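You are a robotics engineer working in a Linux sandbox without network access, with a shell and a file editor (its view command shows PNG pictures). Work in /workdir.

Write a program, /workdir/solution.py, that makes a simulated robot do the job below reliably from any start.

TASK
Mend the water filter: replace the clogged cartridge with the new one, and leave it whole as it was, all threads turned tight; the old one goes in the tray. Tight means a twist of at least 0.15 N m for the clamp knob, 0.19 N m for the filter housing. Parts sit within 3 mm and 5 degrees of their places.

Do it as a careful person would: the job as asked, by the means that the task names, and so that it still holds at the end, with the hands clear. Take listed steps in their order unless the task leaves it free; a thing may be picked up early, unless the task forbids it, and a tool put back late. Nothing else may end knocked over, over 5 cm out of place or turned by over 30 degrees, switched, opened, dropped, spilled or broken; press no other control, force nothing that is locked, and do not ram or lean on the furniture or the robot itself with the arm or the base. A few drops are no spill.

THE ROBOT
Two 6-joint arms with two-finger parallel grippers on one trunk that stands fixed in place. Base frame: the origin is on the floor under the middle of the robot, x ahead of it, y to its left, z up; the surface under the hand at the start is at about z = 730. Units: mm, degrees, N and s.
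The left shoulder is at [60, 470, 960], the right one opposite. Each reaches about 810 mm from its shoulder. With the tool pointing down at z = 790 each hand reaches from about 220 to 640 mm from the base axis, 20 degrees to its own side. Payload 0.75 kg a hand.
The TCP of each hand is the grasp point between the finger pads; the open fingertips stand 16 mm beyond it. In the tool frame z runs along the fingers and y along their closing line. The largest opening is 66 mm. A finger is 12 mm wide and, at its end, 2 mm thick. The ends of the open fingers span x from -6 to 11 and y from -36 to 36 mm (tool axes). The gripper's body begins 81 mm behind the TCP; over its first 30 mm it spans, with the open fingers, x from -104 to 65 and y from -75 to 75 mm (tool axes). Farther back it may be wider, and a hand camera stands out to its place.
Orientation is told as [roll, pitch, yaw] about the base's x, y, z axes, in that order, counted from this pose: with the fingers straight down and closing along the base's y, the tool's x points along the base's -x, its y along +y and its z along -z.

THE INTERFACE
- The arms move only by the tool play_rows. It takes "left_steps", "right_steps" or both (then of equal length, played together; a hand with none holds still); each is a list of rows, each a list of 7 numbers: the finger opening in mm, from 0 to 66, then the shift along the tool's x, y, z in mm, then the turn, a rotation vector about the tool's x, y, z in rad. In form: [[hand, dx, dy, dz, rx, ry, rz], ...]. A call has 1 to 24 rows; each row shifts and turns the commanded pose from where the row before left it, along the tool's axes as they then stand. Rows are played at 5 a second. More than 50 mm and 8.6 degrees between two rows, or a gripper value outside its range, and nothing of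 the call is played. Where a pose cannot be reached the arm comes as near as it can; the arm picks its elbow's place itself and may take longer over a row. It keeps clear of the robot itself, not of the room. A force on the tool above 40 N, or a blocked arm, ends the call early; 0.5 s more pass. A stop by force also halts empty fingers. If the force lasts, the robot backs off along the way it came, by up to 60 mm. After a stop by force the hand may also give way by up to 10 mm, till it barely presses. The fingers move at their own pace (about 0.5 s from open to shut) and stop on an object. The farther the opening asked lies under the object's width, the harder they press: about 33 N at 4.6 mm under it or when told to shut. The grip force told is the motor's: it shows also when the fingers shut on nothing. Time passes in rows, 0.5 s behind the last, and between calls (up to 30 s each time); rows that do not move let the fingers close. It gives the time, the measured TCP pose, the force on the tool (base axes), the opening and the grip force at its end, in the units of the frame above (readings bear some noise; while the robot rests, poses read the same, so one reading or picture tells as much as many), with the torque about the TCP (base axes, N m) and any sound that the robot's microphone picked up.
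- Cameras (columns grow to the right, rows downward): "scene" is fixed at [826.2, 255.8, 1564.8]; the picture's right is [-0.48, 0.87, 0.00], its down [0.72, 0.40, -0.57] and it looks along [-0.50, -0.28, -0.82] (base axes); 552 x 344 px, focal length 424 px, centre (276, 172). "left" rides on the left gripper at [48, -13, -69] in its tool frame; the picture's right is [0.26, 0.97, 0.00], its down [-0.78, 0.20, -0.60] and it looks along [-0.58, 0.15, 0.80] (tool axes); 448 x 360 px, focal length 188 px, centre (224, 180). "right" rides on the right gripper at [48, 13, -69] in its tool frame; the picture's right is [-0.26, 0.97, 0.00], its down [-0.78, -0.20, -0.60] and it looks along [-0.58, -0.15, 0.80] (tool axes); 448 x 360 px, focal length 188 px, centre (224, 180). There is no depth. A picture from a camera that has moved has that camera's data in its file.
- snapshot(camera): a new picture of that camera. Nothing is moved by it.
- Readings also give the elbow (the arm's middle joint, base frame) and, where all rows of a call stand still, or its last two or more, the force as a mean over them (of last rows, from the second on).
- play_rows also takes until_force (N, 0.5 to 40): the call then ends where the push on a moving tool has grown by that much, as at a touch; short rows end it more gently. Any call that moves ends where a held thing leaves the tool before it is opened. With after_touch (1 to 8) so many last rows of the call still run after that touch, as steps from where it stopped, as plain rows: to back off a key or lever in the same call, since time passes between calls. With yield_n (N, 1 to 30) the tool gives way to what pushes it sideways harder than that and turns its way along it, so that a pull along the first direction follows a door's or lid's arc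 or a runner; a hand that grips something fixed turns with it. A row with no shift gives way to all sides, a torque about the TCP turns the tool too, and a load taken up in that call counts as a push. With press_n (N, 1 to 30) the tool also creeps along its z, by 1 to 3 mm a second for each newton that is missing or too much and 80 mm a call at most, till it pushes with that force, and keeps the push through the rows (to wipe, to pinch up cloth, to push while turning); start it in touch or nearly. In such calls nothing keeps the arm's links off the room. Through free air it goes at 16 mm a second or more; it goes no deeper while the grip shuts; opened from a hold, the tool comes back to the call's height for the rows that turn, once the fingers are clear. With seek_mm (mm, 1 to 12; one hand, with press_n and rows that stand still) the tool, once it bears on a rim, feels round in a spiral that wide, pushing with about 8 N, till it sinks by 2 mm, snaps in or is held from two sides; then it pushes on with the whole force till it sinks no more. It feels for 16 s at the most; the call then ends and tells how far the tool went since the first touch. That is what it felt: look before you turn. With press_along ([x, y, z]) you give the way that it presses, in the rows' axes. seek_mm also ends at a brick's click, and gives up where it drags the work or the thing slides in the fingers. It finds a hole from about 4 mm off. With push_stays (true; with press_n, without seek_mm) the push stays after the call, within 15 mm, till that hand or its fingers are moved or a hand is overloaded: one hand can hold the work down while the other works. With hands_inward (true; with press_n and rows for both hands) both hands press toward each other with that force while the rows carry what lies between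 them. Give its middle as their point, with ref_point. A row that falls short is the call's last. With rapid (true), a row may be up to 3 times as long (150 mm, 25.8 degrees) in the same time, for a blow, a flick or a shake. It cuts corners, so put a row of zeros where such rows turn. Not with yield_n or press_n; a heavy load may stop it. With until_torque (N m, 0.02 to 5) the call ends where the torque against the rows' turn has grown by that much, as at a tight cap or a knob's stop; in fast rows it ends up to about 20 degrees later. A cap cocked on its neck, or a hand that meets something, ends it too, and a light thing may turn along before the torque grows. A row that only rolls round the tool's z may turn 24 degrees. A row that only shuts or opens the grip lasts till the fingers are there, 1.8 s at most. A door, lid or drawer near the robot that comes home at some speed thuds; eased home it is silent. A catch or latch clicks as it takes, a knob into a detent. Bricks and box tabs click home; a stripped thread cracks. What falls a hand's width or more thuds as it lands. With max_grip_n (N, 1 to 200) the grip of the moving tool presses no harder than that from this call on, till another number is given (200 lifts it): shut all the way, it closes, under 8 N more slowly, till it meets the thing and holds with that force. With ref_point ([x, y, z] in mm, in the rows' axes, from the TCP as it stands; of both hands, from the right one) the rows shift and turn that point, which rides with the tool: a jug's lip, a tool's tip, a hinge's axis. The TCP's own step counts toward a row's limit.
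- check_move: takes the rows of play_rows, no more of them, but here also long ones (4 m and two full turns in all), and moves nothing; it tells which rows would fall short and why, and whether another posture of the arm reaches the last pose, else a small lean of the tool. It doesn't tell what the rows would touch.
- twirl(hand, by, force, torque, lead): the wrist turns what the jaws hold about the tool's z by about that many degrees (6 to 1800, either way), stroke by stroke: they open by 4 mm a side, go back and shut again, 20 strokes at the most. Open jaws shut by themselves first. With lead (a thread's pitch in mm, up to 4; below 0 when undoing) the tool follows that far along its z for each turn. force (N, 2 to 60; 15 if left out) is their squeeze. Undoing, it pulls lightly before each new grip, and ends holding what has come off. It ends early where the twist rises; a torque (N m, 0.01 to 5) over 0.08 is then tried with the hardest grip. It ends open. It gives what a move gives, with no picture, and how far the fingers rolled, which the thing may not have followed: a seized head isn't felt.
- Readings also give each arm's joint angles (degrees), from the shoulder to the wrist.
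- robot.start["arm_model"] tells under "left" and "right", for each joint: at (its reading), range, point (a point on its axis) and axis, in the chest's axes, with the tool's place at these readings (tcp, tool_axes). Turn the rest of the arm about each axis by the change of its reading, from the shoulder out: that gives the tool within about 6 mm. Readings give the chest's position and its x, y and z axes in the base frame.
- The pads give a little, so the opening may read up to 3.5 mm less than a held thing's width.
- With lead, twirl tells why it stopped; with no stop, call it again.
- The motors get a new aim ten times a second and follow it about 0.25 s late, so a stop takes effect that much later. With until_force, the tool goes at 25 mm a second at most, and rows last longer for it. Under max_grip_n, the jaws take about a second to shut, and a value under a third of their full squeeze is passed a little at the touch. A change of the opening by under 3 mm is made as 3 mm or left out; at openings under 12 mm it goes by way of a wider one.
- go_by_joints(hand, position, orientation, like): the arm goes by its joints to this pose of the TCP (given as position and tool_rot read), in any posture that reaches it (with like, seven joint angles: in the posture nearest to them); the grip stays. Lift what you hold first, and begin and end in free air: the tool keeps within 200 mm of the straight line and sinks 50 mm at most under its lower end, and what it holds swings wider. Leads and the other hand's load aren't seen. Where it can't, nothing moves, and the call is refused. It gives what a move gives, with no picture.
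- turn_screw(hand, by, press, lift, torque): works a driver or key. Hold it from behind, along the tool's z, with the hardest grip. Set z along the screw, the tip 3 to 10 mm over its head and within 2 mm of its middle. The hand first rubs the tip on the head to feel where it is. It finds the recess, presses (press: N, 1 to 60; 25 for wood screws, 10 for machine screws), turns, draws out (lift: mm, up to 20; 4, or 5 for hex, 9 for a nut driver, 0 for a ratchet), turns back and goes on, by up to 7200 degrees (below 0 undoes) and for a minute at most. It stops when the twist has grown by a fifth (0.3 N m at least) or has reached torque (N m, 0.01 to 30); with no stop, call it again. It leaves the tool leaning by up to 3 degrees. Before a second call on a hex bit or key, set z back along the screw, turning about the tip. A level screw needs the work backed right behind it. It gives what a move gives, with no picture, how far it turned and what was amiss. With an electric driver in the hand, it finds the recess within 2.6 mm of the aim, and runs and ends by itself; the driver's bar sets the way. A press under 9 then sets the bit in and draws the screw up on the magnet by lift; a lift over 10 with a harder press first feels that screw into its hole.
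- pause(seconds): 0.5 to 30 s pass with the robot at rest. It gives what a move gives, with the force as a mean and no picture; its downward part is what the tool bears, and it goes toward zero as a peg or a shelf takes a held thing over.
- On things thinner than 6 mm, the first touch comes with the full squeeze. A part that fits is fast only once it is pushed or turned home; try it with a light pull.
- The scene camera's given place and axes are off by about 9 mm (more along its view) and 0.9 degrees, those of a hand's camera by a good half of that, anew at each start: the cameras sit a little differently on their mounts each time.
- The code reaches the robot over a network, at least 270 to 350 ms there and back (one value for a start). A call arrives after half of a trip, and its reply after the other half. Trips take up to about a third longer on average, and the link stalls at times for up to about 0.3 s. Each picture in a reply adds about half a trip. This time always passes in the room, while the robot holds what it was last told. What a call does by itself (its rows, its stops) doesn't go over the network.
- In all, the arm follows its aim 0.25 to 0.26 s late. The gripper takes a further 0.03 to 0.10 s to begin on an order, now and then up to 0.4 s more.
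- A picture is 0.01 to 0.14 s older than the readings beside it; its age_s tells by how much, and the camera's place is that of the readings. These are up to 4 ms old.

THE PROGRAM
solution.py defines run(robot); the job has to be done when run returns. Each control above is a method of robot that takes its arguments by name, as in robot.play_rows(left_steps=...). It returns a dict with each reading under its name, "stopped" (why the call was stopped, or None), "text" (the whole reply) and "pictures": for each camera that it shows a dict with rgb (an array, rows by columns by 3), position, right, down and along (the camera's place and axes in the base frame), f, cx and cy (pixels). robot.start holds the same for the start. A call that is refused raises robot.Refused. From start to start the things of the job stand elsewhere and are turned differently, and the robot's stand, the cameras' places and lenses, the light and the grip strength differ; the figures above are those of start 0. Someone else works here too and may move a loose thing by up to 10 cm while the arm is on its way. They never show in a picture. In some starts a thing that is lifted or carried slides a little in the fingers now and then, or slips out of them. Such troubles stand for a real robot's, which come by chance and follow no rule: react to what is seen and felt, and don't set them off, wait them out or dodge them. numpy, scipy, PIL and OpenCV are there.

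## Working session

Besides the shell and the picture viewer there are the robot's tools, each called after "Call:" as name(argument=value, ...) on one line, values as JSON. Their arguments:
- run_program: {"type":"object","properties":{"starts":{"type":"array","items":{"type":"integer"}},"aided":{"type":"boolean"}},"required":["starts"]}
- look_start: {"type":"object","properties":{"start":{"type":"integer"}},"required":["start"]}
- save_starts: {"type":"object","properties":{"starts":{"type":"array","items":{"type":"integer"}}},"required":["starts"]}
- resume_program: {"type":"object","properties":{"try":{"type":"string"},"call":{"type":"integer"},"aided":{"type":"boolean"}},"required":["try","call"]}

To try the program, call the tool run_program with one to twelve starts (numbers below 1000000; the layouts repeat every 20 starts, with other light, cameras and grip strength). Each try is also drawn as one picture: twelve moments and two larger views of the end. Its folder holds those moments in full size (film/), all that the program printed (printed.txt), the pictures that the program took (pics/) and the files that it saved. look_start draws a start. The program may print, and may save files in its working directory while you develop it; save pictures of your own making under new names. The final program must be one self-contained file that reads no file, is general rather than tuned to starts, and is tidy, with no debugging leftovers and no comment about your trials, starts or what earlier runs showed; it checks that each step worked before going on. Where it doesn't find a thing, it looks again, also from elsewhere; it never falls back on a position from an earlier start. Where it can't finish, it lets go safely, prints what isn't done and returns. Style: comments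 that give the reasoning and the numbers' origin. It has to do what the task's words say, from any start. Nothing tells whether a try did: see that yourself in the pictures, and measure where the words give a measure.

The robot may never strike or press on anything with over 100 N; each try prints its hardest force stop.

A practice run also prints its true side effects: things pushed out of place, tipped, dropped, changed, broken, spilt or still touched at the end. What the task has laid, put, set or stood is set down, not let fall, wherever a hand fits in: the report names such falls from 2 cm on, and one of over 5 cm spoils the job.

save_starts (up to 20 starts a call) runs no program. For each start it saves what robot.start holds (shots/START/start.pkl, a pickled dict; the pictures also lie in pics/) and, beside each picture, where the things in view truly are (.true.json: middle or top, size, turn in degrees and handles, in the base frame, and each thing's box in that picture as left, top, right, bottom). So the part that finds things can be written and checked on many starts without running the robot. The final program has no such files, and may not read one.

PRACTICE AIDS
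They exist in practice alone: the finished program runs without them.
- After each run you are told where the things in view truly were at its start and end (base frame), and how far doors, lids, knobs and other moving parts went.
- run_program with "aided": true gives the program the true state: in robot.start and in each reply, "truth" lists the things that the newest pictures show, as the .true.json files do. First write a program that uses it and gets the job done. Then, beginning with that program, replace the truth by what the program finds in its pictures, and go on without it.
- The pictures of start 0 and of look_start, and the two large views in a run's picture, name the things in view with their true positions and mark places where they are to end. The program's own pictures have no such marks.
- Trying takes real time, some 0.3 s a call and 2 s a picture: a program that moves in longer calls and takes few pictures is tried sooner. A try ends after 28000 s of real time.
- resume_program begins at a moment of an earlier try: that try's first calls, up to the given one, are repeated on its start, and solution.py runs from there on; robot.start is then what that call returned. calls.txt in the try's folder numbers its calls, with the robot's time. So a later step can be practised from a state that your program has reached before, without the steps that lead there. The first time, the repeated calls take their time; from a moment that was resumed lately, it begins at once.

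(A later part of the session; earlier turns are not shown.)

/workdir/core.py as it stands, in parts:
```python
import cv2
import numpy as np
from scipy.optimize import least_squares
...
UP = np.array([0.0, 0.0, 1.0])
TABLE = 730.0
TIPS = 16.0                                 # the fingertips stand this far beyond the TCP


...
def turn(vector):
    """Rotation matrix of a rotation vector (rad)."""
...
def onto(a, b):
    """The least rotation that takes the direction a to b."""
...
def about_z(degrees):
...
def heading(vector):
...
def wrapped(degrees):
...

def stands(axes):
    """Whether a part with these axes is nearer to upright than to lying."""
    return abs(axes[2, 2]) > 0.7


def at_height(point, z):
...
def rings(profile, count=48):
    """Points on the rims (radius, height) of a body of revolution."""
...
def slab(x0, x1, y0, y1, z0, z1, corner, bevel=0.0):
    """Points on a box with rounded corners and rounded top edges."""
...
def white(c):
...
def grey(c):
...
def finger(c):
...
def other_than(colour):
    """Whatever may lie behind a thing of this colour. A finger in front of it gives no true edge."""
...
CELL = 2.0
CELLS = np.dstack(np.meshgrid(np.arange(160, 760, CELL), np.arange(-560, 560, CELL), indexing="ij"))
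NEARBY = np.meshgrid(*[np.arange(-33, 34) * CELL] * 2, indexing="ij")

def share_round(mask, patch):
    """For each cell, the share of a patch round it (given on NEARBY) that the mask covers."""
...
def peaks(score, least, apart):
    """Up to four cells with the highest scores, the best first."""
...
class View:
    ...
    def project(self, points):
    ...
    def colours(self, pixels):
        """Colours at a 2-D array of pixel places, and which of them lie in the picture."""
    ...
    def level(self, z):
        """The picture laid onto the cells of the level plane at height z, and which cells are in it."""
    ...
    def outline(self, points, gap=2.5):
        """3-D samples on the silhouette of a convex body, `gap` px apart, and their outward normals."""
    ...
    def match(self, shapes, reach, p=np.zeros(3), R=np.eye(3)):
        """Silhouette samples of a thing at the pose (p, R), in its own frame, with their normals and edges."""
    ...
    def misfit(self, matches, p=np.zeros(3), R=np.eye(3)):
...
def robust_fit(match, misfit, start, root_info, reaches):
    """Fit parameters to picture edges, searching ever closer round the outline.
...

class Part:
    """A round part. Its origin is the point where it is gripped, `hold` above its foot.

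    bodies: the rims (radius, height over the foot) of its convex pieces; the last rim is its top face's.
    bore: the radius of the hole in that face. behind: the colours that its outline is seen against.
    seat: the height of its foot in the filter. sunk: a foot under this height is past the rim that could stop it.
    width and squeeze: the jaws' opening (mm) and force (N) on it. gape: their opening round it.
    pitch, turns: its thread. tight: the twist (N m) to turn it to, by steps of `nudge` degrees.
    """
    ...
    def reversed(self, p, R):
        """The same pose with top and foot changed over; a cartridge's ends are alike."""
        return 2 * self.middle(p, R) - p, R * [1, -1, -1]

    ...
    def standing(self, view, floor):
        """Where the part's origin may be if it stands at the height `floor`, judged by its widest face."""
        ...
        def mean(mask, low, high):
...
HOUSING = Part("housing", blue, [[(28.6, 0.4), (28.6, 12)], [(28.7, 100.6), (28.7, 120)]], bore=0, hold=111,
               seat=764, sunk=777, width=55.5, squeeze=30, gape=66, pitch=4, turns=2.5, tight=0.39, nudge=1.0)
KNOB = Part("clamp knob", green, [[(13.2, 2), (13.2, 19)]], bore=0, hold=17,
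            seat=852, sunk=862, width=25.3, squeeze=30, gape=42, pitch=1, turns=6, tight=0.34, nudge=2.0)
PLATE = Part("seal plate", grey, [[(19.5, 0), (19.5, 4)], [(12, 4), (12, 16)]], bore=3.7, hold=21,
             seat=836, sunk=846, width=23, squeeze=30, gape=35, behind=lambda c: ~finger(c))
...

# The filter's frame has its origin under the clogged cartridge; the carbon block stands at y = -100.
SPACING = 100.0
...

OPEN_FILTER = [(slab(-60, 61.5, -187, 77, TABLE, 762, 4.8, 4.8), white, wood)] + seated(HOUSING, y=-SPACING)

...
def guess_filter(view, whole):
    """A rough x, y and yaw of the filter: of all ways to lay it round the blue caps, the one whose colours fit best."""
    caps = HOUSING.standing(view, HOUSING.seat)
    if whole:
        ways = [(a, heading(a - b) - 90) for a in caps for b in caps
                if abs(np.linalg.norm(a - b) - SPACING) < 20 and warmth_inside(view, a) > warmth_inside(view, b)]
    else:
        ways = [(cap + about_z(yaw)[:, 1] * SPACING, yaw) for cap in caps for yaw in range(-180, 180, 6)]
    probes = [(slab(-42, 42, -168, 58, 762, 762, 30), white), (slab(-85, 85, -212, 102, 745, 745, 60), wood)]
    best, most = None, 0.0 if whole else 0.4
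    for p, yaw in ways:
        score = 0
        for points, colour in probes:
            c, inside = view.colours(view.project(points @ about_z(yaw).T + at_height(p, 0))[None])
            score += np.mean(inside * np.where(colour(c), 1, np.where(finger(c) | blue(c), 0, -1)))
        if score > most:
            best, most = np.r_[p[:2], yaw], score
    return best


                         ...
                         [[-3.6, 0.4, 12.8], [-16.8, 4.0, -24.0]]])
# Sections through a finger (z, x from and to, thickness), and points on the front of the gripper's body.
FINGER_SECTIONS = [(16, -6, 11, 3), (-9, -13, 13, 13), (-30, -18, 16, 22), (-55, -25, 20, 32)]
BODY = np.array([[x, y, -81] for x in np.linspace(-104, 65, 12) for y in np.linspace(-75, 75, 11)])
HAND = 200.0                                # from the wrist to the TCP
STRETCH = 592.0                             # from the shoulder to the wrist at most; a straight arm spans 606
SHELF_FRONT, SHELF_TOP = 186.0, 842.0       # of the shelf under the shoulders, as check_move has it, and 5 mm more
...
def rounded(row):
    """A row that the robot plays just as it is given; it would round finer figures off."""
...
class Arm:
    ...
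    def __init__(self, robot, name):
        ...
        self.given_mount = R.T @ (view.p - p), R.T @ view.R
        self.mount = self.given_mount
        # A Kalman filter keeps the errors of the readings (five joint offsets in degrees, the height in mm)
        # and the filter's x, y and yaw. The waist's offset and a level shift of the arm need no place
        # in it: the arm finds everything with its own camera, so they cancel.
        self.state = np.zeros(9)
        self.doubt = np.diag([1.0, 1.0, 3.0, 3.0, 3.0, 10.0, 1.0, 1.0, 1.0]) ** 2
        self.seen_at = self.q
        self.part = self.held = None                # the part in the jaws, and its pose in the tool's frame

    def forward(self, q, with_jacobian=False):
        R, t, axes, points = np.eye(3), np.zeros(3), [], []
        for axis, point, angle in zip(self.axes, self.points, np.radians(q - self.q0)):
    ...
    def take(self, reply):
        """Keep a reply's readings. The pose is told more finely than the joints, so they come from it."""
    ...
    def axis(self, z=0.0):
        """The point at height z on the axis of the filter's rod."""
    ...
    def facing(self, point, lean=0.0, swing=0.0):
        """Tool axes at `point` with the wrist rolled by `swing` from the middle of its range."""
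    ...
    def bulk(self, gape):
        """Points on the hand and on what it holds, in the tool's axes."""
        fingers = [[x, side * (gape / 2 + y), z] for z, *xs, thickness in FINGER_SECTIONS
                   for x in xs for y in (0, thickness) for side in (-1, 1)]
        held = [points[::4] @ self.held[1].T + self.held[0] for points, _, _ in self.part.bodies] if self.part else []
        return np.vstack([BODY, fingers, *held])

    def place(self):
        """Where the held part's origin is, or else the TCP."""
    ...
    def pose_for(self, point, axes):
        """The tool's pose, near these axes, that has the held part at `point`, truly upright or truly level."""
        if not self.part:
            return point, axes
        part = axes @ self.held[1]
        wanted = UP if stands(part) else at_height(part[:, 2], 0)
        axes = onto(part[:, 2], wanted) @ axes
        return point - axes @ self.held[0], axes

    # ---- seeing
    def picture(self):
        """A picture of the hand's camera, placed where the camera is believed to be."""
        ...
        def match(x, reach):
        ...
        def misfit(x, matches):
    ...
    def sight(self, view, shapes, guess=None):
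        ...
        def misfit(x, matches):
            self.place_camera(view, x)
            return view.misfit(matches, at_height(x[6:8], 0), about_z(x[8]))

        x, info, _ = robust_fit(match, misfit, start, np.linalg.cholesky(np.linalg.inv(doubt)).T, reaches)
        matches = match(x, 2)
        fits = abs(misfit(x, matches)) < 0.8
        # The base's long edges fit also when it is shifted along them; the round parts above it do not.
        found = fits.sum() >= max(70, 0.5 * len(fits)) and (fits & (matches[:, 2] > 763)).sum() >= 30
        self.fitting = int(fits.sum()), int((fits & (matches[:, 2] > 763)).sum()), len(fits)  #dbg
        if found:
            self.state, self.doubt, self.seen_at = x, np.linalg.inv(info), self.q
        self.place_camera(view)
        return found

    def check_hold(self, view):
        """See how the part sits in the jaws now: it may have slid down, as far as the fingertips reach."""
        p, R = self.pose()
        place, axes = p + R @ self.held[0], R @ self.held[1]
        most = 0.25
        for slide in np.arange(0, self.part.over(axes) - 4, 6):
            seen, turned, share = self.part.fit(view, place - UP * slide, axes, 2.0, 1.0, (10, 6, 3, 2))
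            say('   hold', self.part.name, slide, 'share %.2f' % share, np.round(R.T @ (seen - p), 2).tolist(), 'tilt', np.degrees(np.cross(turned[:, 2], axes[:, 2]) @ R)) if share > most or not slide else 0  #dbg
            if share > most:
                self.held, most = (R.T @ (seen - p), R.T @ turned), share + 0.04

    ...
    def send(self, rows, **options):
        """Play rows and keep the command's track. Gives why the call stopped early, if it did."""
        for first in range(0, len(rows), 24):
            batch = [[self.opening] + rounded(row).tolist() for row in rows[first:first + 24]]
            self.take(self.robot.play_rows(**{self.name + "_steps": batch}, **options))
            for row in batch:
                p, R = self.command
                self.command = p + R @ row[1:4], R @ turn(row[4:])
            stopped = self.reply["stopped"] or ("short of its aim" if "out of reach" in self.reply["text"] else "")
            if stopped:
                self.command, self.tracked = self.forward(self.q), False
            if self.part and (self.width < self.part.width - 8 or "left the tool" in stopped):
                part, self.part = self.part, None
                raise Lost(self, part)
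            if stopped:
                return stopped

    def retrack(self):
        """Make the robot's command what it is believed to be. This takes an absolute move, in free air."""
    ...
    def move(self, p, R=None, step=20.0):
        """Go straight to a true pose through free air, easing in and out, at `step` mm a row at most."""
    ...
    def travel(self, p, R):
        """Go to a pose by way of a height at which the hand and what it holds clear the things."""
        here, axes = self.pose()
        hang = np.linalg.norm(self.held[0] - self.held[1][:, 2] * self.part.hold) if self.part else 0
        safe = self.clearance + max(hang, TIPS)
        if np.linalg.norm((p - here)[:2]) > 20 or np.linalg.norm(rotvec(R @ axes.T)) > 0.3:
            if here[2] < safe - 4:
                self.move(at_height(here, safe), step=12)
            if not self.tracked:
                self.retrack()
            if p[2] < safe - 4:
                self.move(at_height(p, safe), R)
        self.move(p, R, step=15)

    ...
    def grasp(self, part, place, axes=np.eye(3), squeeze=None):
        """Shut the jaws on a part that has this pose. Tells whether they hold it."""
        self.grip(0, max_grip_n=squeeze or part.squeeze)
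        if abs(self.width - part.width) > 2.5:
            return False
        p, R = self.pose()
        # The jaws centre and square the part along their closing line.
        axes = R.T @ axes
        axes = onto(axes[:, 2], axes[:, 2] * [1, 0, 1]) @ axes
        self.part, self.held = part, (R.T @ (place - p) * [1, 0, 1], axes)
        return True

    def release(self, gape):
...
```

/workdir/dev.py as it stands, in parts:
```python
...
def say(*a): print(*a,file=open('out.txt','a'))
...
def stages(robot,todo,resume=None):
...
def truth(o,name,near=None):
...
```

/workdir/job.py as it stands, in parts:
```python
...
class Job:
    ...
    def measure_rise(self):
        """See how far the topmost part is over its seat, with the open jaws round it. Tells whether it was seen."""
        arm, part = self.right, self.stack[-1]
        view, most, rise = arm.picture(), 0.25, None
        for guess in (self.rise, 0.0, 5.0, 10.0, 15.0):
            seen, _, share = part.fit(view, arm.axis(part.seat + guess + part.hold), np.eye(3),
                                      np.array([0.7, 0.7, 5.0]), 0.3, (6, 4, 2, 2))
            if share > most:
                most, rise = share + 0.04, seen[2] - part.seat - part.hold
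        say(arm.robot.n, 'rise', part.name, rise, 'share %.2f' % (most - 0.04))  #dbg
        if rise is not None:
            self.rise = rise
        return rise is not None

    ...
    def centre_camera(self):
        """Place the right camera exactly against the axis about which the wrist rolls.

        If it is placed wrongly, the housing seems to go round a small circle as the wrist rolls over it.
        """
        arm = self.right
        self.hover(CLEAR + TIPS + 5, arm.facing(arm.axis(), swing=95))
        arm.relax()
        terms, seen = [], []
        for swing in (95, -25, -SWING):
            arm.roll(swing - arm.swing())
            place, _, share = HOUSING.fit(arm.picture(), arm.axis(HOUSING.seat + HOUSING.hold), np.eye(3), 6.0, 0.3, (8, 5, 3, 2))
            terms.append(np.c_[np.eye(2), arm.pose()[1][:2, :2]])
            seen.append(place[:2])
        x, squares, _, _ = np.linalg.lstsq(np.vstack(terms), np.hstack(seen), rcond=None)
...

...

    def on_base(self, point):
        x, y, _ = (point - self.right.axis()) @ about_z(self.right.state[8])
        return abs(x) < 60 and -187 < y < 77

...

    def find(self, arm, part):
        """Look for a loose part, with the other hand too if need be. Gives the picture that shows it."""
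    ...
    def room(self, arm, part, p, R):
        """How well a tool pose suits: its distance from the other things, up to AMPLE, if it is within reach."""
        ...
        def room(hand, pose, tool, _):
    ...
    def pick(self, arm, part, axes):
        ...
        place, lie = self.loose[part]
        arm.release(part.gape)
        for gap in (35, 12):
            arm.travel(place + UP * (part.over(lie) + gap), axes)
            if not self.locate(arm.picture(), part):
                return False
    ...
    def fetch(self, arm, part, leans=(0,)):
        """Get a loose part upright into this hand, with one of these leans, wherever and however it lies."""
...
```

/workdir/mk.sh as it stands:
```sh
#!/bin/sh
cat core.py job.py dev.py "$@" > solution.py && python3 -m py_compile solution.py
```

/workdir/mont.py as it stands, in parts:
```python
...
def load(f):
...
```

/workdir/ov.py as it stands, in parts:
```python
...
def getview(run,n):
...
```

```bash
cd /workdir; python3 - <<'E'
from PIL import Image, ImageDraw
n=['838_right','859_right','892_right','897_right','899_right','901_right','945_right','947_right','949_right']
W=Image.new('RGB',(448*3,360*3))
for k,x in enumerate(n):
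    im=Image.open(f'runs/032_start129/pics/{x}.png').convert('RGB'); ImageDraw.Draw(im).text((5,5),x,fill=(255,255,0)); W.paste(im,(448*(k%3),360*(k//3)))
W.save('tmp/z.png')
E
sed -n '795,910p' runs/032_start129/calls.txt | awk '{printf "%s:%s%s ", $1,$2,substr($4,1,2)}'
```

```text
795:1263.5pl 796:1266.4pl 797:1267.4pl 798:1269.7pl 799:1270.1sn 800:1271.3pl 801:1272.4pl 802:1273.5pl 803:1274.5pl 804:1275.6pl 805:1276.7pl 806:1277.8pl 807:1278.9pl 808:1280.0pl 809:1281.0pl 810:1282.1pl 811:1283.2pl 812:1284.2pl 813:1285.3pl 814:1286.3pl 815:1287.4pl 816:1288.5pl 817:1289.7pl 818:1292.0pl 819:1294.3pl 820:1296.6pl 821:1299.0pl 822:1301.3pl 823:1304.1pl 824:1305.6pl 825:1306.9pl 826:1308.2pl 827:1309.4pl 828:1310.7pl 829:1311.8pl 830:1313.0pl 831:1313.4sn 832:1314.7pl 833:1317.6pl 834:1318.7go 835:1323.0pl 836:1323.4sn 837:1326.3pl 838:1326.6sn 839:1328.5pl 840:1328.9sn 841:1333.2pl 842:1333.6sn 843:1335.9pl 844:1336.2sn 845:1341.2pl 846:1341.5sn 847:1346.0pl 848:1346.4sn 849:1350.9pl 850:1351.3sn 851:1357.2pl 852:1359.1pl 853:1359.4sn 854:1363.9pl 855:1369.6pl 856:1371.5pl 857:1371.8sn 858:1374.6pl 859:1374.9sn 860:1379.0pl 861:1379.4sn 862:1383.3pl 863:1383.6sn 864:1387.2pl 865:1387.5sn 866:1390.2pl 867:1390.6sn 868:1394.5pl 869:1394.8sn 870:1400.8pl 871:1402.2pl 872:1402.6sn 873:1408.5pl 874:1409.9pl 875:1410.2sn 876:1411.6pl 877:1413.1pl 878:1418.8pl 879:1421.7pl 880:1422.7pl 881:1428.5pl 882:1431.8pl 883:1432.1sn 884:1436.5pl 885:1436.8sn 886:1440.8pl 887:1441.1sn 888:1442.4pl 889:1443.5pl 890:1444.7pl 891:1445.7pl 892:1446.8pl 893:1447.8pl 894:1448.9pl 895:1450.0pl 896:1451.0pl 897:1452.1pl 898:1453.2pl 899:1454.2pl 900:1456.0pl 901:1458.3pl 902:1460.5pl 903:1462.8pl 904:1463.9pl 905:1465.1pl 906:1466.4pl 907:1467.5pl 908:1470.3pl 909:1476.0pl 910:1479.1pl 
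```

View /workdir/tmp/z.png

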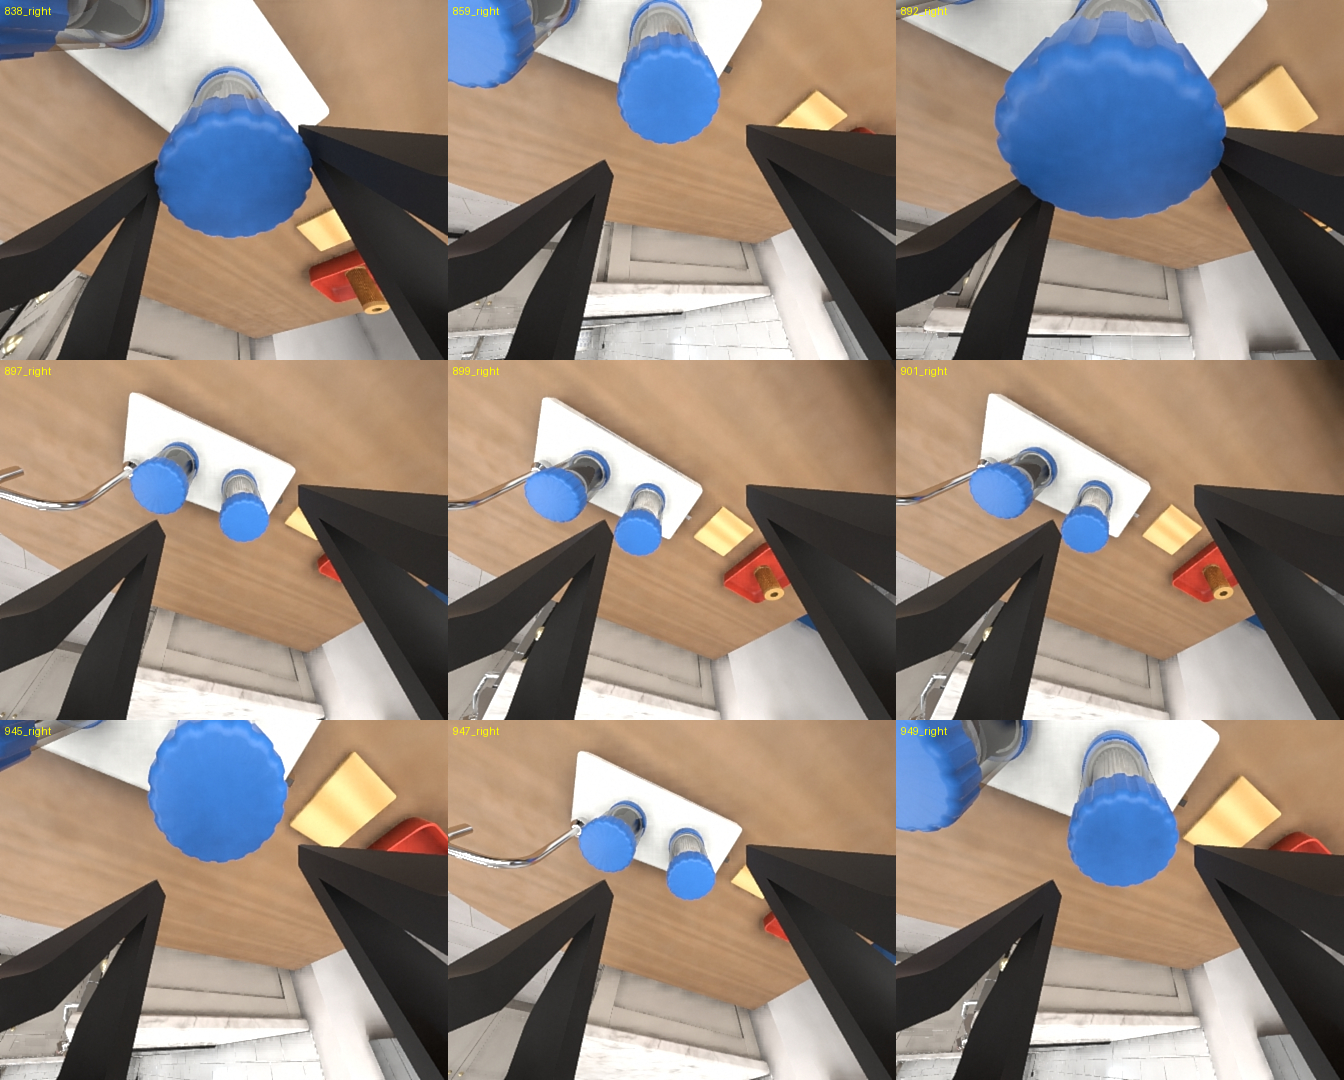

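```bash
cd /workdir; python3 - <<'E'
s=open('job.py').read()
s=s.replace('''        arm.release(part.gape)
        if part not in self.stack and arm is self.right''','''        arm.release(part.gape)
        if part in self.stack and self.rise < part.thread:
            return                          # its thread holds it
        if part not in self.stack and arm is self.right''')
open('job.py','w').write(s)
E
grep STATE runs/031_start43/out.txt
cat > x.py <<'E'
def where(log,name,near):
    for cam in ('right','scene'):
        o=log.snapshot(camera=cam)
        t=truth(o,name,near)
        if t and np.linalg.norm(np.array(t['centre'][:2])-near[:2])<250 and t['centre'][2]<835: 
            say('   TRUE',name,t['centre'],'yaw',t['yaw'],'tilt',t['tilt'],'call',log.n); print(name,t['centre'],t['yaw'],t['tilt'],log.n); return t
    print(name,'unseen')
def drop(job,part,spot,z,way):
    r=job.right; job.fetch(r,part)
    p=np.array([*spot,z+part.hold],float); R=r.facing(p); way=np.array(way,float)
    r.travel(p-2*way,R)
    rows=[[0]+rounded(np.r_[R.T@way,0,0,0]).tolist()]*2+[[part.gape]+rounded(np.r_[R.T@way,0,0,0]).tolist()]*3
    r.part=None; r.opening=part.gape
    r.take(r.robot.play_rows(right_steps=rows)); r.command=r.forward(r.q); r.tracked=False
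    r.move(at_height(r.place(),max(r.place()[2],900))); r.retrack()
    job.loose[part]=(at_height(p,TABLE+part.hold),np.eye(3))
    r.travel(at_height(p,930)+40*R[:,0],R)
    t=where(r.robot,part.name.replace('housing','filter housing'),p)
    if t: job.loose[part]=(at_height(t['centre'],TABLE+part.hold),np.eye(3))
    return t
def drops(job,part,todo):
    for a in todo:
        t=drop(job,part,*a)
        if not t or abs(t['tilt'])>10: break
def run(robot):
    stages(robot,[('k','drops(job,KNOB,[((330,-180),810,(0,0,8)),((340,-180),892,(-15,0,0)),((340,-180),892,(-10,10,0)),((340,-180),892,(0,-15,0))])'),
      ('p','drops(job,PLATE,[((330,-90),810,(0,0,8)),((340,-90),892,(-15,0,0)),((340,-90),892,(-10,10,0)),((340,-90),892,(0,-15,0))])'),
      ('h','drops(job,HOUSING,[((330,-330),810,(0,0,8)),((330,-330),810,(0,0,8)),((340,-330),850,(-10,0,0))])')],'031_start43/state_5.pkl')
E
./mk.sh x.py
```

```text
STATE 0 call 21 t 47.5
STATE 1 call 54 t 96.2
STATE 2 call 134 t 220.4
STATE 3 call 232 t 395.0
STATE 4 call 274 t 455.2
STATE 5 call 345 t 549.8
STATE 6 call 397 t 640.9
STATE 7 call 509 t 803.8
STATE 8 call 555 t 870.8
STATE 9 call 662 t 1074.1
STATE 10 call 818 t 1302.2
STATE 11 call 843 t 1336.8
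STATE end call 846 t 1345.6
```

Call:
resume_program(try="031_start43", call=345, aided=true)

```text
start 43: the program ran to its end; ended at 761 s after 143 calls; force stops 0; side effects: none; picture: runs/033_start43/film.png
truly, at the start (base frame, mm): water filter base middle [485.0, -183.0, 828.0], turned -90.0 degrees; new cartridge middle [475.0, 70.0, 774.0], turned -90.0 degrees; seal plate middle [485.0, -106.0, 844.0], turned -90.0 degrees; carbon block middle [485.0, -206.0, 800.0], turned -90.0 degrees; seal plate middle [485.0, -206.0, 844.0], turned -90.0 degrees; filter housing middle [485.0, -106.0, 824.0], turned -90.0 degrees; filter housing middle [485.0, -206.0, 824.0], turned -90.0 degrees; clogged cartridge middle [485.0, -106.0, 800.0], turned -90.0 degrees; filter scrap top [500.0, 220.0, 734.0], turned -90.0 degrees; cartridge board middle [475.0, 70.0, 734.0], turned -90.0 degrees; tray middle [500.0, 220.0, 746.0], turned -90.0 degrees
truly, at the end (base frame, mm): water filter base middle [477.0, -235.0, 828.0], turned -88.0 degrees; new cartridge middle [475.0, 70.0, 774.0], turned -90.0 degrees; seal plate middle [351.0, -87.0, 738.0], turned 16.0 degrees; carbon block middle [478.0, -258.0, 800.0], turned -88.0 degrees; seal plate middle [478.0, -258.0, 844.0], turned -88.0 degrees; clamp knob middle [283.0, -176.0, 739.0], turned -62.0 degrees; filter housing middle [253.0, -382.0, 759.0], turned 125.0 degrees; filter housing middle [478.0, -258.0, 824.0], turned -88.0 degrees; clogged cartridge middle [333.0, 0.0, 766.0], turned -64.0 degrees; filter scrap top [500.0, 220.0, 734.0], turned -90.0 degrees; tray middle [500.0, 220.0, 746.0], turned -90.0 degrees; cartridge board middle [475.0, 70.0, 734.0], turned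 -90.0 degrees
clamp knob [347.0, -210.0, 739.0] -88.0 0 374
clamp knob [283.0, -176.0, 739.0] -62.0 180 404
seal plate [327.0, -122.0, 738.0] -70.0 0 430
seal plate [351.0, -87.0, 738.0] 16.0 180 457
filter housing [253.0, -382.0, 759.0] 125.0 90 488
```

```bash
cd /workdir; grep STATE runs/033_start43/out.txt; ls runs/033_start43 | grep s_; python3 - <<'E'
from ov import *
ims=[]
for n in (374,404,430,457,488):
    v,a,o=getview('runs/033_start43',n)
    ims.append(np.clip(v.rgb[:,:,::-1],0,255).astype(np.uint8))
ims.append(np.zeros_like(ims[0]))
cv2.imwrite('tmp/z.png',np.vstack([np.hstack(ims[:3]),np.hstack(ims[3:])]))
E
```

```text
STATE k call 404 t 638.4
STATE p call 457 t 715.5
STATE h call 488 t 760.6
s_348_right.pkl
s_352_right.pkl
s_354_right.pkl
s_365_right.pkl
s_374_right.pkl
s_376_right.pkl
s_380_right.pkl
s_382_right.pkl
s_393_right.pkl
s_404_right.pkl
s_406_right.pkl
s_410_right.pkl
s_412_right.pkl
s_421_right.pkl
s_430_right.pkl
s_432_right.pkl
s_436_right.pkl
s_438_right.pkl
s_447_right.pkl
s_457_right.pkl
s_460_right.pkl
s_464_right.pkl
s_466_right.pkl
s_479_right.pkl
s_488_right.pkl
```

View /workdir/tmp/z.png

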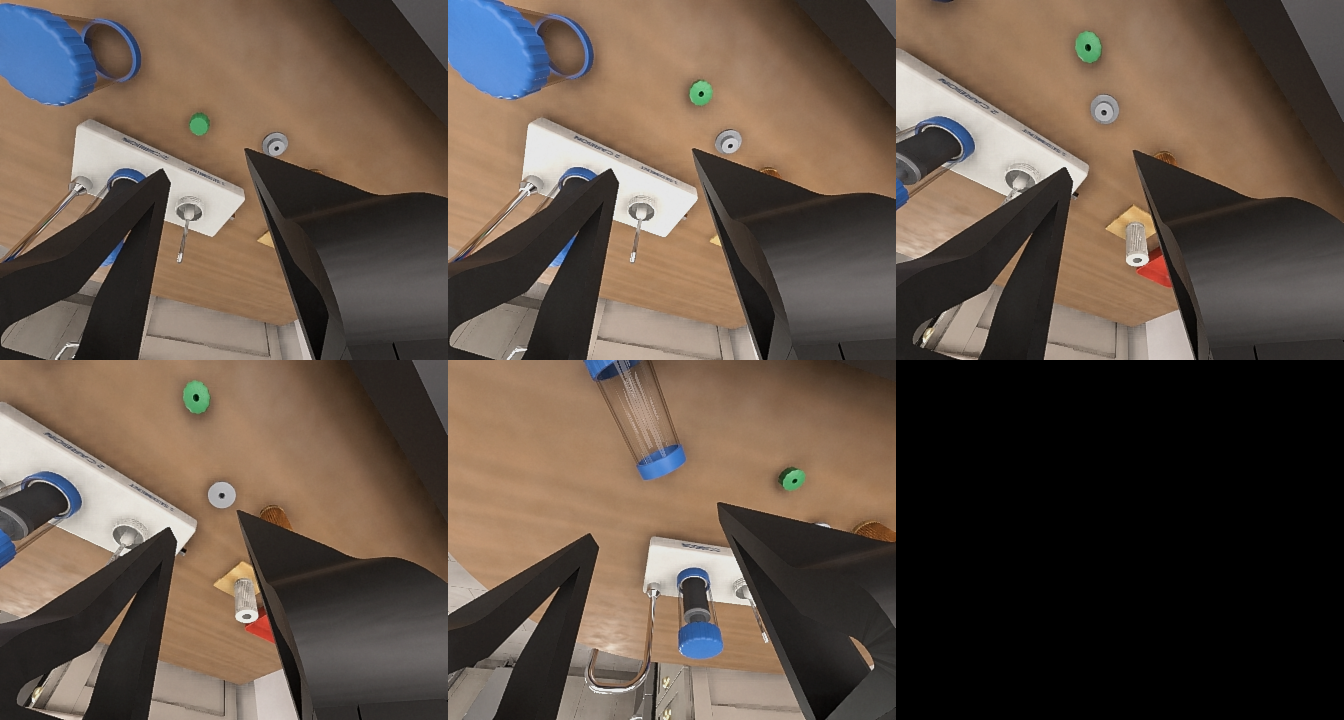

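```bash
cd /workdir; cp core.py tmp/core_v3.py; cp job.py tmp/job_v3.py
python3 - <<'E'
from ov import *
# brightness of plate vs base in balanced pictures; housing tube radius
import re
for run in ['031_start21','031_start43','031_start60','031_start87','027_start5']:
    out=[]
    for f in sorted(glob.glob(f'runs/{run}/s_*_right.pkl')):
        o=pickle.load(open(f,'rb'))
        t=[x for x in o.get('truth',[]) if x['name']=='seal plate' and x['centre'][2]<745]
        if not t or 'arm' not in o: continue
        n=int(f.split('s_')[-1][:3]); v,a,o=getview('runs/'+run,n)
        c=[p for p in PLATE.standing(v,733) if np.linalg.norm(p[:2]-t[0]['centre'][:2])<25]
        if not c: continue
        P=rings([(16,4),(8,16)],12)+at_height(c[0],733)
        col,ins=v.colours(v.project(P)[None]); 
        B=slab(-42,42,-50,58,762,762,30)@about_z(a.state[8]).T+a.axis()
        cb,ib=v.colours(v.project(B)[None]); w=white(cb)&ib
        out.append('%d:%d/%d|%s'%(n,np.median(col.mean(-1)),np.percentile(col.mean(-1),85),int(np.median(cb.mean(-1)[w])) if w.any() else '-'))
    print(run,' '.join(out[-12:]))
v,a,o=getview('runs/033_start43',488)
t=truth(o,'filter housing',np.array([253,-382.]));print(t)
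E
```

```text
031_start21 389:166/173|- 503:163/178|197 507:154/168|- 509:144/150|- 593:166/172|196 597:152/155|- 599:121/124|- 608:84/105|-
031_start43 332:157/161|214 443:155/165|208 512:164/170|203 516:133/139|164 518:108/116|144 527:86/103|211
031_start60 422:165/172|212 426:153/156|205 493:166/174|210 497:136/141|161 499:113/122|186 508:78/102|176
031_start87 433:166/174|217 437:175/181|217 439:187/193|233 454:156/172|218 504:170/175|209 508:154/157|179 510:119/126|- 519:89/105|215
027_start5 419:180/193|255 491:174/186|228 495:156/163|237 497:132/141|121 506:108/120|88
{'name': 'filter housing', 'centre': [253.0, -382.0, 759.0], 'size': [58.0, 58.0, 120.0], 'yaw': 125.0, 'tilt': 90, 'foot_top_z': [722.0, 796.0]}
```

```bash
cd /workdir; python3 - <<'E'
s=open('core.py').read()
def rep(a,b,n=1):
    global s
    assert s.count(a)==n,(a,s.count(a))
    s=s.replace(a,b)
rep('''TABLE = 730.0
''','''TABLE = 730.0
BASE_TOP = 762.0                            # of the filter's base
''')
rep('''def stands(axes):
    """Whether a part with these axes is nearer to upright than to lying."""
    return abs(axes[2, 2]) > 0.7
''','''def resting(yaw, tilt):
    """The axes of a part that has been tipped over toward `yaw`."""
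    return about_z(yaw) @ turn([0, np.radians(tilt), 0])


def yaw_of(axes):
    return heading(axes[:, 1]) - 90


def tilt_of(axes):
    return float(np.degrees(np.arccos(np.clip(axes[2, 2], -1, 1))))


def stands(axes):
    return tilt_of(axes) < 45
''')
rep("np.arange(-33, 34) * CELL","np.arange(-42, 43) * CELL")
a=s.index('class Part:'); b=s.index('# The filter\'s frame has its origin')
s=s[:a]+'''@dataclass(eq=False)
class Part:
    """A round part. Its origin is the point where it is gripped when it stands, `hold` above its foot."""

    name: str
    colour: Callable
    pieces: list                # the rims (radius, height over the foot) of each of its convex pieces
    bores: tuple                # the radii of the holes in its top and in its foot
    hold: float
    width: float                # the jaws' opening on it there
    gape: float                 # and round it
    squeeze: float
    seat: float                 # the height of its foot in the filter
    sunk: float                 # a foot under this height is past the rim that could stop it
    rests: tuple                # the tilts at which it can come to rest when it has fallen
    waist: float                # it is then gripped so far from its foot
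    girth: float                # where it is so wide
    tipping: tuple              # the hand's least and greatest lean that then keep its body off the table
    behind: Callable = None     # the colours that its outline is seen against, if not all but its own
    pitch: float = 0.0
    thread: float = 0.0         # how far it rises till it is free
    tight: float = 0.0          # the twist (N m) to turn it to
    nudge: float = 0.0          # by steps of so many degrees

    def __post_init__(self):
        self.height = self.pieces[-1][-1][1]
        self.extent, self.widest_at = max(rim for piece in self.pieces for rim in piece)
        self.long = self.height > 2 * self.extent
        behind = self.behind or other_than(self.colour)
        self.bodies = [(rings(piece) - UP * self.hold, self.colour, behind) for piece in self.pieces]
        self.points = np.vstack([points for points, _, _ in self.bodies])
        self.holes = [[(rings([(bore, z)]) - UP * self.hold, dim, self.colour)] if bore else []
                      for bore, z in zip(self.bores, (self.height, 0))]
        self.shapes = self.bodies + self.holes[0]

    def at(self, height, p, R):
        """The point on its axis so far from its foot."""
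        return p + R[:, 2] * (height - self.hold)

    def middle(self, p, R):
        return self.at(self.height / 2, p, R)

    def reversed(self, p, R):
        """The same place taken up with top and foot changed over."""
        return 2 * self.middle(p, R) - p, R * [-1, -1, -1] * [-1, 1, 1]

    def over(self, R):
        """How far the TCP is over the origin when the fingertips are level with the part's highest point."""
        return (self.points @ R[2]).max() + TIPS

    def under(self, R):
        """How far the origin is over the part's lowest point."""
        return -(self.points @ R[2]).min()

    def laid(self, spot, floor, R):
        """Its pose when it rests on this floor with these axes and its middle over `spot`."""
        return at_height(spot[:2] - self.middle(np.zeros(3), R)[:2], floor + self.under(R)), R

    def aim(self, p, R, tool):
        """Where the TCP is to grip it. A fallen part is taken nearer to the fingertips, to keep them off the table."""
        return p if stands(R) else self.at(self.waist, p, R) - 7 * tool[:, 2]

    def opening(self, R):
        return self.gape if stands(R) else min(self.girth + 20, 66)

    def standing(self, view, floor):
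        """Where the part's origin may be if it stands at the height `floor`, judged by its widest face."""
        c, inside = view.level(floor + self.widest_at)
        r = np.hypot(*NEARBY)
        coloured, seen = self.colour(c) & inside, inside & ~finger(c)
        if self.colour is grey:
            # White counts as grey, but the seal plate is only 0.8 times as light as the base.
            light = cv2.blur(c.mean(-1), (3, 3))
            coloured &= light < 0.92 * cv2.dilate(light * grey(c), np.ones((21, 21))) if floor == BASE_TOP else True

        def mean(mask, low, high):
            return share_round(mask, (r >= low) & (r < high))

        # The face counts as far as the fingers let it be seen, down to 60 % of it.
        face = self.bores[0] + 1.5 if self.bores[0] else 0, self.extent - 1
        score = mean(coloured, *face) / np.maximum(mean(seen | coloured, *face), 0.6)
        score -= 0.6 * mean(coloured, self.extent + 3, self.extent + 10)
        if self.bores[0] > 5:
            score -= 0.5 * mean(coloured, 0, self.bores[0] - 3)
        return [at_height(CELLS[cell], floor + self.hold)
                for cell in peaks(score, 0.55 if self.long else 0.4, 2 * self.extent)]

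    def lying(self, view, floor):
        """The poses in which a long part may lie on its side, judged by patches of its pieces' colour and size."""
        c, inside = view.level(floor + self.extent)
        coloured = self.colour(c) & inside
        ways, scores = [resting(yaw, 90) for yaw in range(0, 180, 15)], []
        for R in ways:
            z = NEARBY[0] * R[0, 2] + NEARBY[1] * R[1, 2] + self.height / 2
            along = np.min([np.maximum(piece[0][1] - z, z - piece[-1][1]) for piece in self.pieces], axis=0)
            across = abs(NEARBY[0] * R[0, 1] + NEARBY[1] * R[1, 1]) - self.extent
            # Seen aslant a patch is larger than its piece, most of all in its length.
            margin = np.maximum(along - 14, across - 7)
            scores.append(share_round(coloured, np.maximum(along, across) < -2)
                          - 0.7 * share_round(coloured, (margin > 0) & (margin < 8)))
        poses = [self.laid(CELLS[cell], floor, ways[np.argmax([score[cell] for score in scores])])
                 for cell in peaks(np.max(scores, axis=0), 0.45, self.height)]
        return poses + [self.reversed(*pose) for pose in poses]

    def guesses(self, view, floor, tilts):
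        """The poses with these tilts in which the part may rest on this floor."""
        if self.long and 90 in tilts:
            return self.lying(view, floor)
        # A squat part makes much the same patch however it rests.
        return [self.laid(p, floor, resting(yaw, tilt)) for p in self.standing(view, floor)
                for tilt in tilts for yaw in (range(0, 360, 30) if tilt % 180 else [0])]

    def visible(self, view, p, R):
        """The shapes that the camera can see of it. From its foot, a wide first piece hides a narrow second one."""
        top, foot = [side * ray @ R[:, 2] / np.linalg.norm(ray)
                     for side, ray in ((1, view.p - self.at(self.height, p, R)), (-1, view.p - self.at(0, p, R)))]
        bodies = self.bodies if self.long or foot < 0.6 else self.bodies[:1]
        return bodies + (self.holes[0] if top > 0.25 else self.holes[1] if foot > 0.25 else [])

    def fit(self, view, p, R, slack, tilt, reaches):
        """The part's pose near (p, R), the share of its outline that fits there, and that outline's length.

        It may lie about `slack` mm (one figure, or one for each axis) and `tilt` degrees off.
        """
        def pose(x):
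            return p + x[:3], R @ turn(np.radians([x[3], x[4], 0]))

        shapes = self.visible(view, p, R)
        x, _, r = robust_fit(lambda x, reach: view.match(shapes, reach, *pose(x)),
                             lambda x, matches: view.misfit(matches, *pose(x)),
                             np.zeros(5), np.diag(1 / np.r_[np.ones(3) * slack, np.ones(2) * tilt]), reaches)
        p, R = pose(x)
        whole = sum(len(view.outline(points @ R.T + p)[0]) for points, _, _ in shapes)
        return p, R, (abs(r) < 0.9).sum() / whole, whole


# The twists aimed at are about twice those asked for, since up to 0.1 N m of a reading is friction.
# One nudge adds 0.3 N m at most.
HOUSING = Part("housing", blue, [[(28.6, 0.4), (28.6, 12)], [(28.7, 100.6), (28.7, 120)]], bores=(0, 0),
               hold=111, width=55.5, gape=66, squeeze=30, seat=764, sunk=777,
               rests=(90,), waist=68, girth=53, tipping=(-30, 60), pitch=4, thread=10, tight=0.39, nudge=1.0)
KNOB = Part("clamp knob", green, [[(13.2, 2), (13.2, 19)]], bores=(0, 3),
            hold=17, width=25.3, gape=42, squeeze=30, seat=852, sunk=862,
            rests=(90, 180), waist=10, girth=25.3, tipping=(-35, 45), pitch=1, thread=6, tight=0.34, nudge=2.0)
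PLATE = Part("seal plate", grey, [[(19.5, 0), (19.5, 4)], [(12, 4), (12, 16)]], bores=(3.7, 3.7),
             hold=21, width=23, gape=35, squeeze=30, seat=836, sunk=846,
             rests=(122, 180), waist=2, girth=37.5, tipping=(-35, 45), behind=lambda c: ~finger(c))
CLOGGED = Part("clogged cartridge", amber, [[(19.6, 0), (20, 68), (20, 72)]], bores=(8, 8),
               hold=52, width=38.6, gape=60, squeeze=16, seat=764, sunk=785,
               rests=(90,), waist=52, girth=38.6, tipping=(-30, 60))
FRESH = replace(CLOGGED, name="new cartridge", colour=white)

'''+s[b:]
rep("R * [-1, -1, -1] * [-1, 1, 1]","R * [1, -1, -1]")
rep("import cv2\n","from dataclasses import dataclass, replace\nfrom typing import Callable\n\nimport cv2\n")
rep("(slab(-60, 61.5, -187, 77, TABLE, 762, 4.8, 4.8)","(slab(-60, 61.5, -187, 77, TABLE, BASE_TOP, 4.8, 4.8)")
rep("slab(-42, 42, -168, 58, 762, 762, 30)","slab(-42, 42, -168, 58, BASE_TOP, BASE_TOP, 30)")
rep("(fits & (matches[:, 2] > 763)).sum() >= 30","(fits & (matches[:, 2] > BASE_TOP + 1)).sum() >= 30")
rep("seen, turned, share = self.part.fit(","seen, turned, share, _ = self.part.fit(")
rep('''# Sections through a finger (z, x from and to, thickness), and points on the front of the gripper's body.
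''','''# Sections through a finger (z, x from and to, thickness); points on the front of the gripper's body and camera.
''')
rep('''BODY = np.array([[x, y, -81] for x in np.linspace(-104, 65, 12) for y in np.linspace(-75, 75, 11)])
''','''BODY = np.array([[x, y, -81] for x in np.linspace(-104, 65, 12) for y in np.linspace(-75, 75, 11)]
                + [[65, y, -56] for y in (-30, 0, 30)])
''')
rep('''        self.part = self.held = None                # the part in the jaws, and its pose in the tool's frame
''','''        self.part = self.held = None                # the part in the jaws, and its pose in the tool's frame
        self.tilt = 0.0                             # the tilt at which it is carried
        self.gripped = 0.0                          # the jaws' opening when they took it
''')
rep('''        held = [points[::4] @ self.held[1].T + self.held[0] for points, _, _ in self.part.bodies] if self.part else []
''','''        held = [self.part.points[::4] @ self.held[1].T + self.held[0]] if self.part else []
''')
rep('''        """The tool's pose, near these axes, that has the held part at `point`, truly upright or truly level."""
        if not self.part:
            return point, axes
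        part = axes @ self.held[1]
        wanted = UP if stands(part) else at_height(part[:, 2], 0)
        axes = onto(part[:, 2], wanted) @ axes
        return point - axes @ self.held[0], axes
''','''        """The tool's pose, near these axes, that has the held part at `point` and at the tilt it is carried at."""
        if not self.part:
            return point, axes
        axis = axes @ self.held[1][:, 2]
        axes = onto(axis, resting(heading(axis), self.tilt)[:, 2]) @ axes
        return point - axes @ self.held[0], axes

    def held_tilt(self):
        """The held part's tilt, outward, when the hand does not lean; leaning outward takes as much off it."""
        x, _, z = self.held[1][:, 2]
        return wrapped(np.degrees(np.arctan2(-x, -z)) + 0.0)
''')
rep(" + 0.0)\n",")\n")
rep("return wrapped(np.degrees(np.arctan2(-x, -z)))","return np.degrees(np.arctan2(-x, -z))")
rep("self.width < self.part.width - 8","self.width < self.gripped - 8")
rep('''        hang = np.linalg.norm(self.held[0] - self.held[1][:, 2] * self.part.hold) if self.part else 0
''','''        hang = np.linalg.norm(self.part.at(0, *self.held)) if self.part else 0
''')
rep('''        if abs(self.width - part.width) > 2.5:
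            return False
        p, R = self.pose()
''','''        if abs(self.width - (part.width if stands(axes) else part.girth)) > 2.5:
            return False
        p, R = self.pose()
        self.gripped, self.tilt = self.width, tilt_of(axes)
''')
open('core.py','w').write(s)

s=open('job.py').read()
rep("seen, _, share = part.fit(view, arm.axis(part.seat + guess + part.hold), np.eye(3),\n                                      np","seen, _, share, _ = part.fit(view, arm.axis(part.seat + guess + part.hold), np.eye(3),\n                                         np")
rep('''            place, _, share = HOUSING.fit(arm.picture(), arm.axis(HOUSING.seat + HOUSING.hold), np.eye(3), 6.0, 0.3, (8, 5, 3, 2))
''','''            place = HOUSING.fit(arm.picture(), arm.axis(HOUSING.seat + HOUSING.hold), np.eye(3), 6.0, 0.3, (8, 5, 3, 2))[0]
''')
a=s.index('    def on_base(self'); b=s.index('    def find(self')
s=s[:a]+'''    def floor(self, part, p, R):
        """The height that a loose part with this pose would rest at, give or take the 8 mm of the board.

        The white base has edges like a cartridge's, and what stands on it looks like the other parts.
        So only a squat part is taken to be on it, and only beside the two housings' places.
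        """
        x, y, _ = (part.middle(p, R) - self.right.axis()) @ about_z(self.right.state[8])
        if abs(x) > 60 or not -187 < y < 77:
            return TABLE + 3
        return np.inf if part.long or min(np.hypot(x, y), np.hypot(x, y + SPACING)) < 30 else BASE_TOP

    def locate(self, view, part):
        """Bring a loose part's pose up to date from a picture. Tells whether the part is in it."""
        last = self.loose[part]
        # A first guess may be 12 mm off, which is the more pixels the nearer the part is.
        reaches = max(8, int(12 * view.f / np.linalg.norm(view.p - last[0]))), 8, 5, 3, 2
        best, most = None, 0
        for tilts in ([0, *part.rests[1:]], part.rests[:1]):
            aslant = tilts[0] > 0
            guesses = [pose for floor in (TABLE + 3, BASE_TOP) for pose in part.guesses(view, floor, tilts)
                       if self.floor(part, *pose) == floor]
            for p, R in guesses + [last] * any(abs(tilt_of(last[1]) - tilt) < 10 for tilt in tilts):
                p, axes, share, whole = part.fit(view, p, R, 6.0, [10, 4] if aslant else 0.5, reaches[:aslant] + reaches)
                R = resting(yaw_of(axes), tilt_of(R)) if aslant else R
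                # Away from where the part was, more has to fit. Of two poses, the one that explains more edges wins.
                near = np.linalg.norm(part.middle(p, R) - part.middle(*last)) < 30
                score = whole * (share - 0.3) * (1.05 if R[:, 2] @ last[1][:, 2] > 0.8 else 1)
                say('      fit', part.name, np.round(part.middle(p, R)).tolist(), 'tilt %.0f yaw %.0f share %.2f whole %d score %.0f floor %.0f' % (tilt_of(R), yaw_of(R), share, whole, score, p[2] - part.under(R) - self.floor(part, p, R))) if share > 0.45 else 0  #dbg
                if share > (0.45 if near else 0.6) and abs(p[2] - part.under(R) - self.floor(part, p, R)) < 18:
                    if share > (best[2] + 0.2 if best else 0) or score > most and share > best[2] - 0.2:
                        best, most = (p, R, share), score
            if best and best[2] > 0.75:
                break
        say('   locate', part.name, best and (np.round(part.middle(*best[:2]), 1).tolist(), 'tilt %.0f yaw %.0f share %.2f' % (tilt_of(best[1]), yaw_of(best[1]), best[2])))  #dbg
        if best:
            self.loose[part] = best[:2]
        return best is not None

'''+s[b:]
open('job.py','w').write(s)
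E
python3 -c "import core"
cat > x.py <<'E'
def tour(job):
    r=job.right
    for part,xy in ((KNOB,(283,-176)),(PLATE,(351,-87)),(HOUSING,(253,-382))):
        p=np.array([*xy,0.]); 
        for z,back,swing,lean in ((950 if part is not HOUSING else 1020,40,0,0),(950,-30,50,0),(950,60,-60,0),(800,0,0,0),(777,0,0,0),(777,0,-40,-35),(800,0,30,20)):
            if part is HOUSING and z<900: z+=40
            q=at_height(p,z); R=r.facing(q,lean,swing); q=q+back*r.facing(q)[:,0]
            if not r.reaches(q,R,60): continue
            if z<900 and job.room(r,part,q,R)<0: continue
            r.travel(q,R); r.picture(); say('TOUR',r.robot.n,part.name,z,back,swing,lean)
def run(robot):
    stages(robot,[('a','job.loose[HOUSING]=(np.array([253,-382,759.]),resting(0,90)); r.gripped=r.tilt=l.gripped=l.tilt=0.; r.release(50); tour(job)')],'033_start43/state_h.pkl')
E
./mk.sh x.py
```

```text
(no output)
```

Call:
resume_program(try="033_start43", call=488, aided=true)

```text
start 43: the program ran to its end; ended at 928 s after 64 calls; force stops 0; side effects: none; picture: runs/034_start43/film.png
truly, at the start (base frame, mm): water filter base middle [485.0, -183.0, 828.0], turned -90.0 degrees; new cartridge middle [475.0, 70.0, 774.0], turned -90.0 degrees; seal plate middle [485.0, -106.0, 844.0], turned -90.0 degrees; carbon block middle [485.0, -206.0, 800.0], turned -90.0 degrees; seal plate middle [485.0, -206.0, 844.0], turned -90.0 degrees; filter housing middle [485.0, -106.0, 824.0], turned -90.0 degrees; filter housing middle [485.0, -206.0, 824.0], turned -90.0 degrees; clogged cartridge middle [485.0, -106.0, 800.0], turned -90.0 degrees; filter scrap top [500.0, 220.0, 734.0], turned -90.0 degrees; cartridge board middle [475.0, 70.0, 734.0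], turned -90.0 degrees; tray middle [500.0, 220.0, 746.0], turned -90.0 degrees
truly, at the end (base frame, mm): water filter base middle [477.0, -235.0, 828.0], turned -88.0 degrees; new cartridge middle [475.0, 70.0, 774.0], turned -90.0 degrees; seal plate middle [351.0, -87.0, 738.0], turned 16.0 degrees; carbon block middle [478.0, -258.0, 800.0], turned -88.0 degrees; seal plate middle [478.0, -258.0, 844.0], turned -88.0 degrees; clamp knob middle [283.0, -176.0, 739.0], turned -62.0 degrees; filter housing middle [253.0, -382.0, 759.0], turned 125.0 degrees; clamp knob middle [478.0, -258.0, 861.0], turned -88.0 degrees; filter housing middle [478.0, -258.0, 824.0], turned -88.0 degrees; clogged cartridge middle [333.0, 0.0, 766.0], turned -64.0 degrees; filter scrap top [500.0, 220.0, 734.0], turned -90.0 degrees; tray middle [500.0, 220.0, 746.0], turned -90.0 degrees; cartridge board middle [475.0, 70.0, 734.0], turned -90.0 degrees
```

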